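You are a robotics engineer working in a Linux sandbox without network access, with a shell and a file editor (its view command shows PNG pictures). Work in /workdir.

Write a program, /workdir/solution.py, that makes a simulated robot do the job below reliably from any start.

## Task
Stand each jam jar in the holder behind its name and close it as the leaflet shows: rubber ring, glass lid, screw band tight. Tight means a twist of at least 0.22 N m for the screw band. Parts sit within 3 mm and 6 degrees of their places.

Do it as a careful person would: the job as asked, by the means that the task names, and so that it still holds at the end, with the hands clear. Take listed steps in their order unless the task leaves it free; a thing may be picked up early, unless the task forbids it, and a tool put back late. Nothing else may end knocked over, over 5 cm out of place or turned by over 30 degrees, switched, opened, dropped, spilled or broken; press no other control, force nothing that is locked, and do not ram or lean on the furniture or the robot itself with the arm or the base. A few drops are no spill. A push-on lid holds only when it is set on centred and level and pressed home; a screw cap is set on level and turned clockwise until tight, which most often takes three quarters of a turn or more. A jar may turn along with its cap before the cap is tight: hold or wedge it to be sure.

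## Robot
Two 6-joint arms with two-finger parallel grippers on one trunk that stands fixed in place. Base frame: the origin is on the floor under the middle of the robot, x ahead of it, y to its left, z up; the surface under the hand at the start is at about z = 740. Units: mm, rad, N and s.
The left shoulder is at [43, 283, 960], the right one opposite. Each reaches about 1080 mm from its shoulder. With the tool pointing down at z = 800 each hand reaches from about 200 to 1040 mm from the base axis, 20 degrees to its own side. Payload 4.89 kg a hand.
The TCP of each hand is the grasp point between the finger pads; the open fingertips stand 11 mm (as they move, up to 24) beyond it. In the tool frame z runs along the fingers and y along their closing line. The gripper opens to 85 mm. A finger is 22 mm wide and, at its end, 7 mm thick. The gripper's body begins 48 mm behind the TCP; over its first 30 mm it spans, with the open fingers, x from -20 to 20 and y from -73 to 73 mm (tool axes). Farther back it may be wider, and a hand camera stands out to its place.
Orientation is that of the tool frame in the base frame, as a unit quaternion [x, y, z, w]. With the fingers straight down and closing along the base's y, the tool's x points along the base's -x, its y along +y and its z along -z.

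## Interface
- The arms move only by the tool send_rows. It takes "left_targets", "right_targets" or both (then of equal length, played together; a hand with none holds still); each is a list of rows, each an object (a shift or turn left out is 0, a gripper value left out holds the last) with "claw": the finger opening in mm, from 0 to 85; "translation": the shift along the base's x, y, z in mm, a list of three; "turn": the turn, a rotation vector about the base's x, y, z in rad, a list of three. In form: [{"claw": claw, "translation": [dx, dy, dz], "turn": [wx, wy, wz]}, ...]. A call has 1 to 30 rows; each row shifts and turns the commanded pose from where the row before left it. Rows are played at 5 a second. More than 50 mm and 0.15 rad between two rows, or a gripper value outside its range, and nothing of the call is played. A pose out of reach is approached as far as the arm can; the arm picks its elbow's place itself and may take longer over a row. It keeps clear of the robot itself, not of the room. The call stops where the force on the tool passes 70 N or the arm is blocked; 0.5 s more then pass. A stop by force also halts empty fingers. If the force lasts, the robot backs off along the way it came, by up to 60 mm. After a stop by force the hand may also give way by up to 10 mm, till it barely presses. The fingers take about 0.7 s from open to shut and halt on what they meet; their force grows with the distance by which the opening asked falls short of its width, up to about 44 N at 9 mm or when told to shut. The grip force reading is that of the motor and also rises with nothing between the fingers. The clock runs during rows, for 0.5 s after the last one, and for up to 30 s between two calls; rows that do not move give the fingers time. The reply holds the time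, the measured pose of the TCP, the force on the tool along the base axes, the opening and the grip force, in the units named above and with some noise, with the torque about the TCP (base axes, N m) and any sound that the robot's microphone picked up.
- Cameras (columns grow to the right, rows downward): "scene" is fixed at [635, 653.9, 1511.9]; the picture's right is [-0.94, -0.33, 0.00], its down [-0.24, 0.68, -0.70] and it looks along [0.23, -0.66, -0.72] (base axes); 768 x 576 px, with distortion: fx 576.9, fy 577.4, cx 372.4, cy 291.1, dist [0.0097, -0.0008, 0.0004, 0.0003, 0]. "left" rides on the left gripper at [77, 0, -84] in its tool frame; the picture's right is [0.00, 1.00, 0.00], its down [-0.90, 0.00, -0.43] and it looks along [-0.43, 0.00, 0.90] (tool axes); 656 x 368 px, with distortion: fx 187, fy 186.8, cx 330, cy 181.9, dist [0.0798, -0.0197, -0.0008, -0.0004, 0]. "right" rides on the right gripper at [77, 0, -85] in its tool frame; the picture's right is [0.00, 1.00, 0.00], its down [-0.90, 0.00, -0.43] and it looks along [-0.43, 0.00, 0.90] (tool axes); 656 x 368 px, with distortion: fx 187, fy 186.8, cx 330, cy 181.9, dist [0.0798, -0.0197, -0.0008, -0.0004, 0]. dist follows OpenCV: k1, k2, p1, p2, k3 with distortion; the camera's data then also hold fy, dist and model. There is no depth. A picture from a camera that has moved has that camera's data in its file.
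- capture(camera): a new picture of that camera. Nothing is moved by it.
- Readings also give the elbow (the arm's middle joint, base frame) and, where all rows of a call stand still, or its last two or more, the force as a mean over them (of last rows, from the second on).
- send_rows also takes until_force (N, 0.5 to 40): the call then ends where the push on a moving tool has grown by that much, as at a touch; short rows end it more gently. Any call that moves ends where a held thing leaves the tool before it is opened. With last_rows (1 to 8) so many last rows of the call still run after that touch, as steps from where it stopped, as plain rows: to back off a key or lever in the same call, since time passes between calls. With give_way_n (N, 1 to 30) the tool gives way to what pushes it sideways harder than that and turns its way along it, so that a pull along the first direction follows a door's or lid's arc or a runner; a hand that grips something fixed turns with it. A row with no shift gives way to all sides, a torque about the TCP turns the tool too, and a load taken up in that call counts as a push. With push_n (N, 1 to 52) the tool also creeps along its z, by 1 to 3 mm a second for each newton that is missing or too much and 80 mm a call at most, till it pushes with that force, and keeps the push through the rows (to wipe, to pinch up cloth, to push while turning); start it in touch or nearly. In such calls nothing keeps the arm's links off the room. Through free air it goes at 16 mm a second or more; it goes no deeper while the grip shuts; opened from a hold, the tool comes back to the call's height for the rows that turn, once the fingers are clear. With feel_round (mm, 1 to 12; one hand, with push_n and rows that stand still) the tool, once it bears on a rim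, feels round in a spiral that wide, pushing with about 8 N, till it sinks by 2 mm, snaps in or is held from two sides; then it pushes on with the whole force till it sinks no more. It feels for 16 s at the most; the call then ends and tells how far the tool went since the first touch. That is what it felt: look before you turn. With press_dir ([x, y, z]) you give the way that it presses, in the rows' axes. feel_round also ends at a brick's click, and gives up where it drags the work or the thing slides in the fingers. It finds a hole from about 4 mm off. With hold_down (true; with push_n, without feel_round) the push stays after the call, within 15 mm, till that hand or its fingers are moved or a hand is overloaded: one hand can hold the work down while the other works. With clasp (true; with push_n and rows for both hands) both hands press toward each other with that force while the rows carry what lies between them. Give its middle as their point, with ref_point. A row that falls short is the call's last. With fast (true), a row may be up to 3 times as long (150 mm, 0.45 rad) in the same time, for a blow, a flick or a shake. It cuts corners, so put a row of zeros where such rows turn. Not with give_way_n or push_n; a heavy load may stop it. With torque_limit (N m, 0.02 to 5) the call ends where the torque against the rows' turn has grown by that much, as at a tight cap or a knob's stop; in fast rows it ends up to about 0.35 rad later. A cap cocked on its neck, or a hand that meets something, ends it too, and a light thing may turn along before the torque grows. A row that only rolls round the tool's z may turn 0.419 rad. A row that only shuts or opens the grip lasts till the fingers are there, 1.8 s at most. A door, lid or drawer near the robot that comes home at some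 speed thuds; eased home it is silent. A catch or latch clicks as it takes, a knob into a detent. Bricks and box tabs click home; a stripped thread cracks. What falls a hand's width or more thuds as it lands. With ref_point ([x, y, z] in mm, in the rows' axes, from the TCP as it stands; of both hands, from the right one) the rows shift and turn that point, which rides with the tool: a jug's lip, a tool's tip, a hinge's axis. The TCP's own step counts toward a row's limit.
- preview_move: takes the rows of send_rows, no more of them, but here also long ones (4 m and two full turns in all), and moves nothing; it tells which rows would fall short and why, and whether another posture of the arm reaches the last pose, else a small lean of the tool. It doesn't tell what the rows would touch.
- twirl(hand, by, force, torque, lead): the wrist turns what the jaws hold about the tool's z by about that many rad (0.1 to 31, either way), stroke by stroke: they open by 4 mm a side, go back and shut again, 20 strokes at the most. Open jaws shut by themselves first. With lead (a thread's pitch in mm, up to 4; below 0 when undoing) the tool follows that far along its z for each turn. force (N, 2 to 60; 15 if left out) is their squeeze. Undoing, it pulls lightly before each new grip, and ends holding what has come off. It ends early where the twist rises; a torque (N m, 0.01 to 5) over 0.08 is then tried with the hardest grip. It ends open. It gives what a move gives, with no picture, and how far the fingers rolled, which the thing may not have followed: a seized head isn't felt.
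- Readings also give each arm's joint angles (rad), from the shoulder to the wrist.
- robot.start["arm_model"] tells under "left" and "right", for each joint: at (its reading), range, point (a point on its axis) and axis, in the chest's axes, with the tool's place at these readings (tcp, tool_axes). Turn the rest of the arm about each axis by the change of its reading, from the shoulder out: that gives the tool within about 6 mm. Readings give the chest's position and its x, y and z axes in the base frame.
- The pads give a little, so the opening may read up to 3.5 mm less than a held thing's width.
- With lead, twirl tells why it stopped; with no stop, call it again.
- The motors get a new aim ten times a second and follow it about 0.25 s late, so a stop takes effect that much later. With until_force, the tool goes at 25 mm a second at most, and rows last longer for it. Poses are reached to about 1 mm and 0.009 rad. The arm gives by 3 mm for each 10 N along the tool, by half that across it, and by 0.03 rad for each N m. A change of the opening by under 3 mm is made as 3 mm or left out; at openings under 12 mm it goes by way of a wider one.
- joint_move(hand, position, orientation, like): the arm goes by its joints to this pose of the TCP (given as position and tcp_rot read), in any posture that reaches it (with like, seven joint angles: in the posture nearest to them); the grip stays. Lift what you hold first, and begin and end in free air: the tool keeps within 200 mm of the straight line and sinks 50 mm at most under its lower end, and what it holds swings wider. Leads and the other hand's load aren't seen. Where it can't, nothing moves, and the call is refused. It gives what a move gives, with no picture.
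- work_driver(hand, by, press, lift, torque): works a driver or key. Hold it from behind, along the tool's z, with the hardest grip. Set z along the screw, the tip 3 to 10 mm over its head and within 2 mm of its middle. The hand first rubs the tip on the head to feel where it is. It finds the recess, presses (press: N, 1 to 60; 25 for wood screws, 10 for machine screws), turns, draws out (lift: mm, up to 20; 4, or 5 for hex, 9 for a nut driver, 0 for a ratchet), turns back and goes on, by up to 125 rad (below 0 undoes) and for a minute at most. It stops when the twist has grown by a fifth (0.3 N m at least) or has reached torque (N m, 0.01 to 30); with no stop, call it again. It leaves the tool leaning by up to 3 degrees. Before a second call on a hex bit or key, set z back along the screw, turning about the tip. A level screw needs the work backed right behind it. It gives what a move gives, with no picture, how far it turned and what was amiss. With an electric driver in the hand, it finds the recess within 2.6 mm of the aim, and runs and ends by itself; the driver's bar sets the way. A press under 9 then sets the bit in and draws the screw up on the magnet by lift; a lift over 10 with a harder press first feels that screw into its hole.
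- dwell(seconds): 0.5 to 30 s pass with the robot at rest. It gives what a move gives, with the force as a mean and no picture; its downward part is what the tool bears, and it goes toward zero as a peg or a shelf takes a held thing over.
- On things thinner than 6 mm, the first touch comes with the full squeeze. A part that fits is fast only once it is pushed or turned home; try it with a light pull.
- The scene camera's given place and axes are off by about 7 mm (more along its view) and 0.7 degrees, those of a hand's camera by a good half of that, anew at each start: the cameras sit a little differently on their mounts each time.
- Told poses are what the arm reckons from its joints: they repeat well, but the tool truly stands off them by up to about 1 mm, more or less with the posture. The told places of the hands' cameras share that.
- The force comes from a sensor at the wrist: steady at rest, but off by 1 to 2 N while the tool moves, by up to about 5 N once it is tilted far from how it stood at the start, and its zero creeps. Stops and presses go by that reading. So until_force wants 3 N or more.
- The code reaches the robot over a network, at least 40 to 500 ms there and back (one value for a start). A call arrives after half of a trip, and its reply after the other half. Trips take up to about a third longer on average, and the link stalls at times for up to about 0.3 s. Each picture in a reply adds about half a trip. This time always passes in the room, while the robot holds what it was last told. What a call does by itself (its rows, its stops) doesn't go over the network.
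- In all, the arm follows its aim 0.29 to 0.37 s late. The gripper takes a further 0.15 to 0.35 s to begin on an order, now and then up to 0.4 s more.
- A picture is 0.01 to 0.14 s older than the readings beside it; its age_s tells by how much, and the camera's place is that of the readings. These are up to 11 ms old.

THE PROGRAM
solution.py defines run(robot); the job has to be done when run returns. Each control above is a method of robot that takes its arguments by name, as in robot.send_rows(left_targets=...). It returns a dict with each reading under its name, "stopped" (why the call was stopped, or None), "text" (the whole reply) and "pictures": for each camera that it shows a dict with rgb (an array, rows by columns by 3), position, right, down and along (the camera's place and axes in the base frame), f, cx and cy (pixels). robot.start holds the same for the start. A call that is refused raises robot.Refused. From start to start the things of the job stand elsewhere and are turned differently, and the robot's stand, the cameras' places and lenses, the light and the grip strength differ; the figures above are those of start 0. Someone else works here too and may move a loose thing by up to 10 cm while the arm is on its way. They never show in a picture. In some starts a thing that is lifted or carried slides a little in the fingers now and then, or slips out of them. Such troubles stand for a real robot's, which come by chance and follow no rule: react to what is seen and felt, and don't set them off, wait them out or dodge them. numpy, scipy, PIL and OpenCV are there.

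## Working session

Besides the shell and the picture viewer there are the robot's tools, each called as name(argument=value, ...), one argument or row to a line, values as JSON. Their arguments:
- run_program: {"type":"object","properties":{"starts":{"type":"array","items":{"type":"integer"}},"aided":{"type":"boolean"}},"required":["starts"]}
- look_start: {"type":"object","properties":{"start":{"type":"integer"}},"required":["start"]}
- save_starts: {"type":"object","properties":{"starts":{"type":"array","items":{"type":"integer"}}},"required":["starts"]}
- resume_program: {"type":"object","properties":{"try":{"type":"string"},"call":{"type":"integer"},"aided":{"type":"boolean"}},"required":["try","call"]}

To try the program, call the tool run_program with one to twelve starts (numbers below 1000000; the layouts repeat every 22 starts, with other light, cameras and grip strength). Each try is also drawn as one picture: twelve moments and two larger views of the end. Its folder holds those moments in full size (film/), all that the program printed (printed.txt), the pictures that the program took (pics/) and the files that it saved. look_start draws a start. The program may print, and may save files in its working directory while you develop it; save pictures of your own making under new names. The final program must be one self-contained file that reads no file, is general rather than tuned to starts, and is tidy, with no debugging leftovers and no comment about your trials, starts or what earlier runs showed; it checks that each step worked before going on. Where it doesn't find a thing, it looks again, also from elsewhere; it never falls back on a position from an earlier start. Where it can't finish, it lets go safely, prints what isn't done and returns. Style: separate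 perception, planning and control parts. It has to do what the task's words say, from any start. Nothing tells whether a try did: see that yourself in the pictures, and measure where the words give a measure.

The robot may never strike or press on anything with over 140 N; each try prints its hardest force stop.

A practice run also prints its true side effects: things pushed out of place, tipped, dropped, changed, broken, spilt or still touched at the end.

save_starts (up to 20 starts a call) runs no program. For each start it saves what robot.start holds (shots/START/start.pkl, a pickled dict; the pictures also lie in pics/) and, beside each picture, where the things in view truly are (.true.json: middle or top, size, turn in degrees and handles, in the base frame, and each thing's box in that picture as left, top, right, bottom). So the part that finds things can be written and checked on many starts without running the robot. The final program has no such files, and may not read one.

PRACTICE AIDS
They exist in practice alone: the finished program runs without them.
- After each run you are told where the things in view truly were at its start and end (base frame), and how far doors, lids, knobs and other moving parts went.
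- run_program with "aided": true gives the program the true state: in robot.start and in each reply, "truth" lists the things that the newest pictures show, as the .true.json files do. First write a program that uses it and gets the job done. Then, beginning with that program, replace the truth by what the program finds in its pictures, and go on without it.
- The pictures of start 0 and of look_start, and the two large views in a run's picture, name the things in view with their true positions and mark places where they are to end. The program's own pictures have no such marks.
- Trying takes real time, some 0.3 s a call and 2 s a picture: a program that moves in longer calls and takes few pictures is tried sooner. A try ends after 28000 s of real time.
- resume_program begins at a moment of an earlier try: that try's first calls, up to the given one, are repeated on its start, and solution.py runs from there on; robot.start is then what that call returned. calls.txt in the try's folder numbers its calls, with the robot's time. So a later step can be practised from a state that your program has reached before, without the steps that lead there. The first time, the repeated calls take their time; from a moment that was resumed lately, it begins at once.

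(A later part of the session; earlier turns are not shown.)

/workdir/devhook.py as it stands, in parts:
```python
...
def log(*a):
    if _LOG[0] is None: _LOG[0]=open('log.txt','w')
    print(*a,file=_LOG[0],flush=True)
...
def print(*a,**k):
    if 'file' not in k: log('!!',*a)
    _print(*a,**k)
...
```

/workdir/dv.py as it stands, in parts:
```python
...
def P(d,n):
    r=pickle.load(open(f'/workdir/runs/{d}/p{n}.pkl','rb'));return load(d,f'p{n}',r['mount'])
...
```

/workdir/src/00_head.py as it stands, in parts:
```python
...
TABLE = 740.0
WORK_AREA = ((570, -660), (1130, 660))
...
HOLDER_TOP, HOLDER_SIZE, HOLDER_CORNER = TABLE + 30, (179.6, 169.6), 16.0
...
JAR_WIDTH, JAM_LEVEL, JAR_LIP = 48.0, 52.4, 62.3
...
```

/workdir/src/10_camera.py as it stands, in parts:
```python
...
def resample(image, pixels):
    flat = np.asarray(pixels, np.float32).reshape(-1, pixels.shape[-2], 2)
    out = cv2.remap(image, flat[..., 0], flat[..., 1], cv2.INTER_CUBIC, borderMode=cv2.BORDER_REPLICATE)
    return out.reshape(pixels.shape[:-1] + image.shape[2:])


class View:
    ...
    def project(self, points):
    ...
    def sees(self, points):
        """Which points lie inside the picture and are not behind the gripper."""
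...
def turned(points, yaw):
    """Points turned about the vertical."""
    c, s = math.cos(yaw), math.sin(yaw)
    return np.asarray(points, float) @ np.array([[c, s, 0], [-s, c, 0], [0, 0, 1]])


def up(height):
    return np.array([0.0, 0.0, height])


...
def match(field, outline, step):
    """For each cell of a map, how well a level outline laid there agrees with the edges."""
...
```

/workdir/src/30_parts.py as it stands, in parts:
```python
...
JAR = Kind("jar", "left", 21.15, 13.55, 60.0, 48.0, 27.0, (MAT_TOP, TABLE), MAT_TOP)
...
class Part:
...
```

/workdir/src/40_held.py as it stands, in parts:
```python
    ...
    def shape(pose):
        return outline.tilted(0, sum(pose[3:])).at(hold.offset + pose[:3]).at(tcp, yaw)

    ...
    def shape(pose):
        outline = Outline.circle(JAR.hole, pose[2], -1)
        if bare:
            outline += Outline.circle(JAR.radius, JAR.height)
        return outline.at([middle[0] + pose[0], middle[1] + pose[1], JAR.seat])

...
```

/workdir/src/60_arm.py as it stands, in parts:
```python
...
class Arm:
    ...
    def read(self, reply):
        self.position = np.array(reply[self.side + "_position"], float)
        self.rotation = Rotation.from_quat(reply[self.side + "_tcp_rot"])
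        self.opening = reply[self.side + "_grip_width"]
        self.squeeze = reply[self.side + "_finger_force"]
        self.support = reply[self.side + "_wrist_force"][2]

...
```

View /workdir/v/a.png

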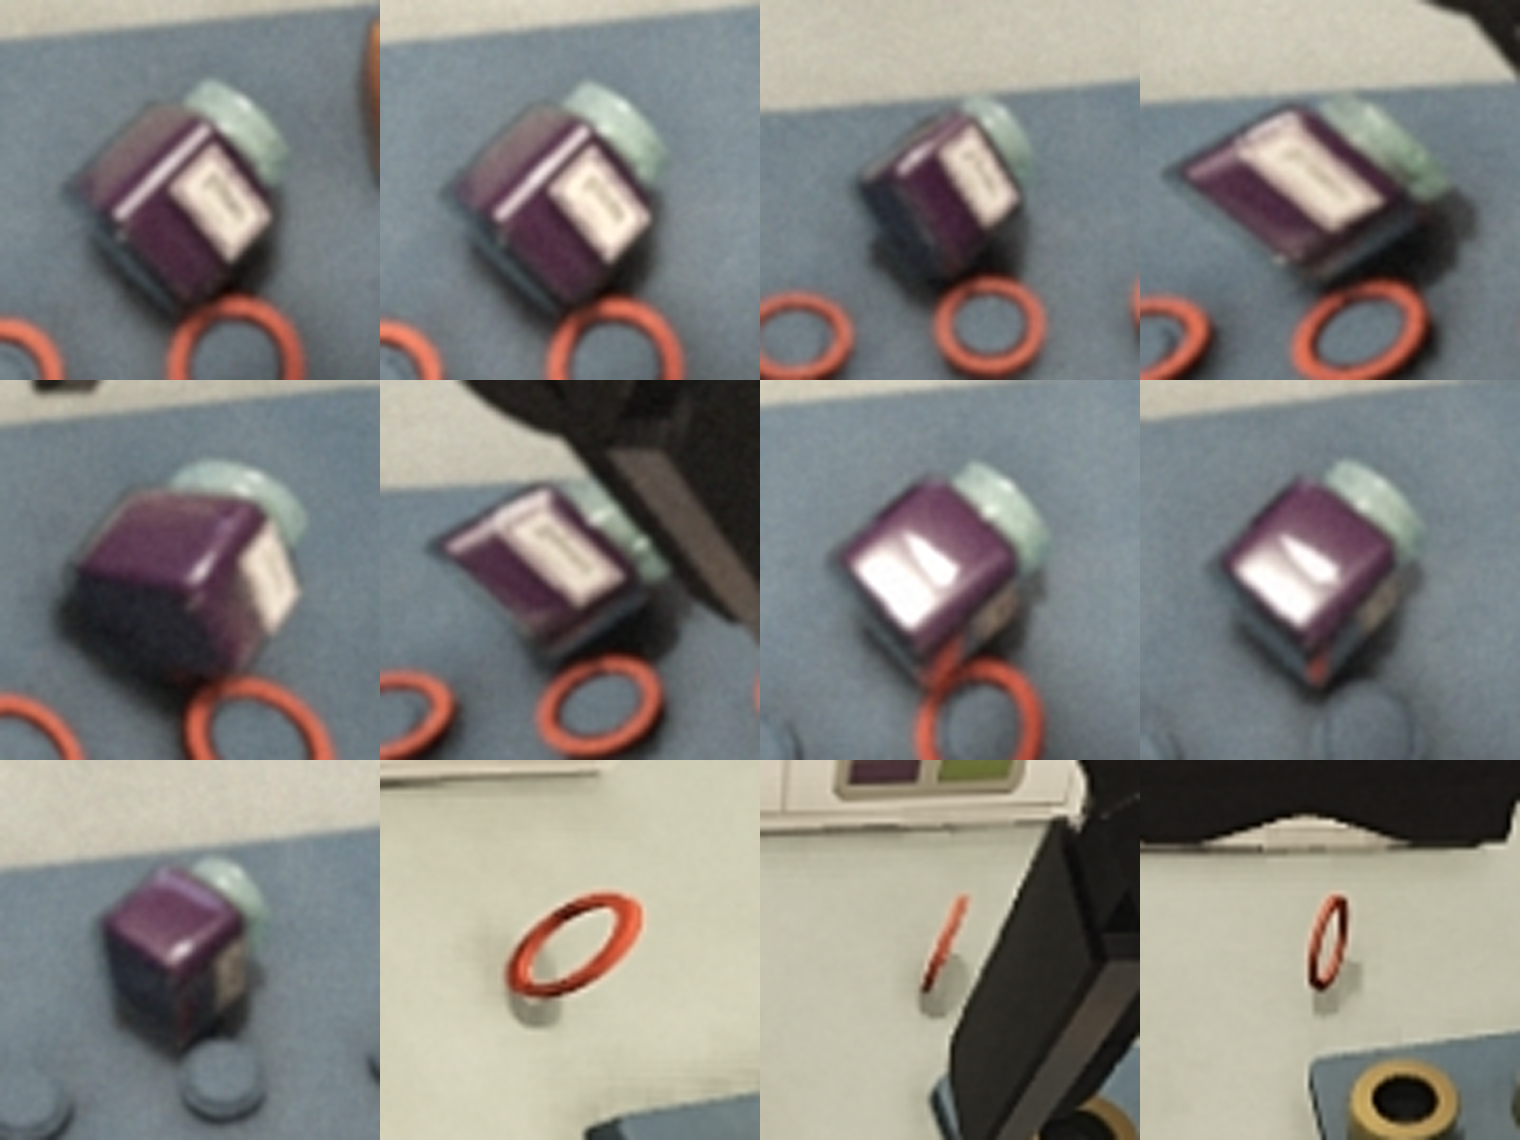

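```bash
cd /workdir; cp -r src src_034
cat > stray.py <<'EOF'
def hidden_by(view, points, jars):
    """Which points lie behind or inside these jars."""
    hidden = np.zeros(points.shape[:-1], bool)
    ray = view.origin - points
    for jar in jars:
        top = np.clip((jar.position[2] + JAR.height - points[..., 2]) / ray[..., 2], 0, 1)
        apart = jar.position[:2] - points[..., :2]
        nearest = np.clip((apart * ray[..., :2]).sum(-1) / (ray[..., :2] ** 2).sum(-1), 0, top)
        hidden |= np.linalg.norm(apart - nearest[..., None] * ray[..., :2], axis=-1) < JAR_WIDTH / 2
    return hidden


def vote(views, masks, points, jars):
    """For each point, the mean of the masks in the pictures that show it; near ones count more."""
    total = count = 0.0
    for view, mask in zip(views, masks):
        weight = (view.sees(points) & ~hidden_by(view, points, jars)) * np.minimum(
            (300 / np.linalg.norm(points - view.origin, axis=-1)) ** 2, 1)
        total, count = total + weight * resample(mask, view.project(points)), count + weight
    return (total / (count + 0.5)).astype(np.float32)


def rubber_mask(view):
    """Thin red lines in a picture."""
    smooth = cv2.GaussianBlur(view.rgb, (0, 0), 0.7) + 10
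    redness = np.log(smooth[..., 0] / smooth[..., 1])
    width = 2 * round(1000 / (view.origin[2] - HOLDER_TOP)) + 5
    ridge = cv2.morphologyEx(redness, cv2.MORPH_TOPHAT, np.ones((width, width), np.uint8))
    return np.clip(np.minimum(ridge - 0.15, redness - 0.2) / 0.25, 0, 1)


def ring_points(yaw, slope, radius=18.9):
    a = np.linspace(0, 2 * math.pi, 24, endpoint=False)
    return turned(radius * np.c_[np.cos(a) * math.cos(slope), np.sin(a), np.cos(a) * math.sin(slope)], yaw)


def find_stray_ring(views, jars, step=3.0):
    masks = [rubber_mask(view) for view in views]
    z, x, y = np.meshgrid(np.arange(TABLE + 2, TABLE + 72, step), *(np.arange(low, high, step) for low, high in zip(*WORK_AREA)), indexing="ij")
    points = np.stack([x, y, z], -1)
    volume = vote(views, masks, points, jars)
    pad = 8
    padded = np.pad(volume, pad)
    near = np.argwhere(ndimage.uniform_filter(volume, 13) > 0.012)
    near = near[near[:, 0] < 19]
    base = np.ravel_multi_index((near + pad).T, padded.shape)
    strides = np.array(padded.strides) // padded.itemsize
    flat = padded.ravel()
    best, which = np.zeros(len(near)), np.zeros((len(near), 2))
    for slope in np.radians(np.arange(0, 91, 15)):
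        for yaw in np.linspace(0, 2 * math.pi, 1 + int(24 * math.sin(slope)), endpoint=False):
            on, inside = (np.round(ring_points(yaw, slope, r)[:, [2, 0, 1]] / step).astype(int) @ strides for r in (18.9, 9))
            score = sum(flat[base + k] for k in on) / 24 - sum(flat[base + k] for k in inside[::3]) / 8
            which[score > best] = yaw, slope
            best = np.maximum(best, score)
    out = []
    for _ in range(3):
        k = best.argmax()
        centre = points[tuple(near[k])]
        out.append((best[k], centre, np.degrees(which[k])))
        best[np.linalg.norm(near - near[k], axis=1) < 10] = 0
    return out, len(near)
EOF
cat > t49.py <<'EOF'
from rp import *
from scipy import ndimage
exec(open('stray.py').read())
def rounds(pat):
    for d in sorted(glob.glob('/workdir/runs/'+pat)):
        ns=[];name=d.split('/')[-1];c=0
        for l in open(d+'/log.txt'):
            m=re.match(r'#(\d+) pic \w+ (\S+)',l)
            if m: ns=ns+[int(m[1])] if 'search' in m[2] or 'sweep' in m[2] else []
            if l.startswith('!!'):
                if len(ns)>=10:
                    c+=1
                    if c<=3: yield name,ns[-11:]
                ns=[]
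if __name__=='__main__':
  from multiprocessing import Pool
  def job(a):
    d,ns=a;views=[P(d,n) for n in ns];T={}
    for v in views:
        for t in v.truth or []: T[t['name'],tuple(t['centre'])]=t
    jars=[Part(JAR,np.array(t['centre'])-up(31)) for t in T.values() if 'jam jar' in t['name'] and 'board' not in t['name']]
    t0=time.time();out,n=find_stray_ring(views,jars)
    return f"{d} {ns[0]} n{n} {time.time()-t0:.0f}s true {[(t['centre'],t['tilt']) for t in T.values() if 'rubber' in t['name'] and t['centre'][2]<810]}\n     "+' | '.join(f"{s:.2f} {c} {w.round()}" for s,c,w in out)
  with Pool(4) as p:
    for r in p.imap(job,[a for pat in sys.argv[1:] for a in rounds(pat)]): print(r)
EOF
nproc; python3 t49.py '033_*' '034_start10[02]'
```

```text
2
033_start0 308 n96120 27s true [([745.0, 2.0, 786.0], 133), ([709.0, -47.0, 791.0], 94)]
     0.79 [744.   3. 787.] [106.  45.] | 0.51 [702.  27. 769.] [173.  90.] | 0.39 [756.   3. 757.] [309.  60.]
033_start0 438 n96501 28s true [([790.0, 91.0, 761.0], 90)]
     0.68 [789.  93. 763.] [ 0. 90.] | 0.46 [702.  27. 769.] [173.  90.] | 0.33 [699.  -6. 769.] [ 0. 90.]
033_start1 348 n59568 29s true [([717.0, -40.0, 789.0], 60)]
     0.74 [717. -42. 787.] [ 0. 60.] | 0.42 [711.  27. 769.] [173.  90.] | 0.35 [711.  -3. 769.] [202.  90.]
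033_start13 340 n86922 25s true [([758.0, 34.0, 788.0], 54), ([700.0, -40.0, 790.0], 72)]
     0.69 [756.  33. 793.] [154.  60.] | 0.46 [690.  36. 772.] [29. 90.] | 0.40 [690. -51. 796.] [339.  45.]
033_start13 442 n73559 28s true [([670.0, -12.0, 786.0], 45)]
     0.81 [669. -12. 787.] [296.  45.] | 0.47 [690.  36. 772.] [29. 90.] | 0.43 [687. -39. 796.] [34. 60.]
033_start14 360 n77732 28s true [([713.0, -45.0, 788.0], 59), ([762.0, -6.0, 802.0], 21), ([1102.0, -213.0, 742.0], 0)]
     0.63 [714. -45. 787.] [ 0. 60.] | 0.62 [765.  -6. 796.] [154.  15.] | 0.40 [732. -18. 796.] [302.  90.]
033_start17 347 n121474 28s true [([767.0, -32.0, 785.0], 138), ([794.0, 53.0, 759.0], 121), ([831.0, 70.0, 751.0], 154), ([805.0, -29.0, 758.0], 54)]
     0.89 [831.  69. 751.] [60. 30.] | 0.77 [768. -33. 784.] [270.  30.] | 0.49 [714.  15. 769.] [173.  90.]
033_start17 430 n115522 28s true [([792.0, 53.0, 759.0], 119), ([831.0, 71.0, 751.0], 154), ([803.0, -26.0, 759.0], 60)]
     0.90 [831.  72. 751.] [60. 30.] | 0.47 [714.   3. 769.] [173.  90.] | 0.35 [798.  78. 757.] [127.  45.]
033_start17 521 n109587 28s true [([793.0, 54.0, 759.0], 120), ([831.0, 71.0, 751.0], 154)]
     0.90 [831.  72. 751.] [60. 30.] | 0.47 [714.  15. 769.] [173.  90.] | 0.37 [798.  75. 757.] [120.  60.]
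033_start2 354 n67787 25s true [([751.0, 37.0, 786.0], 134), ([753.0, 27.0, 796.0], 55), ([704.0, -9.0, 789.0], 120)]
     0.65 [705.  -9. 787.] [189.  60.] | 0.57 [753.  27. 796.] [257.  60.] | 0.48 [702.  78. 769.] [173.  90.]
033_start5 382 n78850 28s true [([704.0, -55.0, 788.0], 124), ([714.0, -62.0, 789.0], 118), ([769.0, 59.0, 789.0], 60)]
     0.55 [705. -54. 790.] [17. 60.] | 0.47 [768.  60. 787.] [223.  60.] | 0.43 [708.  39. 766.] [187.  90.]
033_start5 452 n85835 28s true [([697.0, -67.0, 790.0], 103), ([723.0, -65.0, 790.0], 104), ([816.0, 120.0, 761.0], 90)]
     0.50 [813. 117. 766.] [346.  90.] | 0.43 [705.  27. 772.] [187.  90.] | 0.41 [732. -63. 778.] [240.  75.]
033_start5 561 n77519 25s true [([722.0, -75.0, 790.0], 90), ([740.0, -72.0, 790.0], 90)]
     0.46 [738. -66. 793.] [255.  75.] | 0.45 [708.  45. 769.] [187.  90.] | 0.32 [693.  24. 787.] [171.  60.]
033_start8 344 n102767 26s true [([704.0, -17.0, 787.0], 134), ([760.0, 12.0, 787.0], 133), ([798.0, 54.0, 760.0], 109)]
     0.80 [762.  12. 784.] [254.  45.] | 0.66 [702. -18. 784.] [ 0. 45.] | 0.55 [714.  60. 769.] [187.  90.]
033_start8 523 n92109 26s true [([797.0, 43.0, 758.0], 55)]
     0.52 [708.  57. 769.] [187.  90.] | 0.32 [702.  87. 772.] [187.  90.] | 0.31 [627.  72. 769.] [ 0. 90.]
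034_start100 308 n92945 26s true [([656.0, -36.0, 790.0], 77)]
     0.47 [705.  30. 769.] [29. 90.] | 0.42 [660. -39. 790.] [331.  90.] | 0.30 [705.  -3. 769.] [187.  90.]
034_start102 413 n95431 21s true [([1020.0, -131.0, 761.0], 90)]
     0.51 [711.  27. 769.] [187.  90.] | 0.33 [711.  -3. 766.] [187.  90.] | 0.30 [699.  57. 790.] [189.  60.]
034_start102 521 n96692 20s true [([1020.0, -131.0, 761.0], 90)]
     0.52 [711.  27. 769.] [187.  90.] | 0.33 [711.  -3. 766.] [187.  90.] | 0.30 [699.  48. 787.] [189.  60.]
034_start102 629 n94148 20s true [([1020.0, -131.0, 761.0], 90)]
     0.50 [711.  27. 769.] [187.  90.] | 0.33 [711.  -3. 766.] [187.  90.] | 0.29 [630.  51. 769.] [345.  75.]
```

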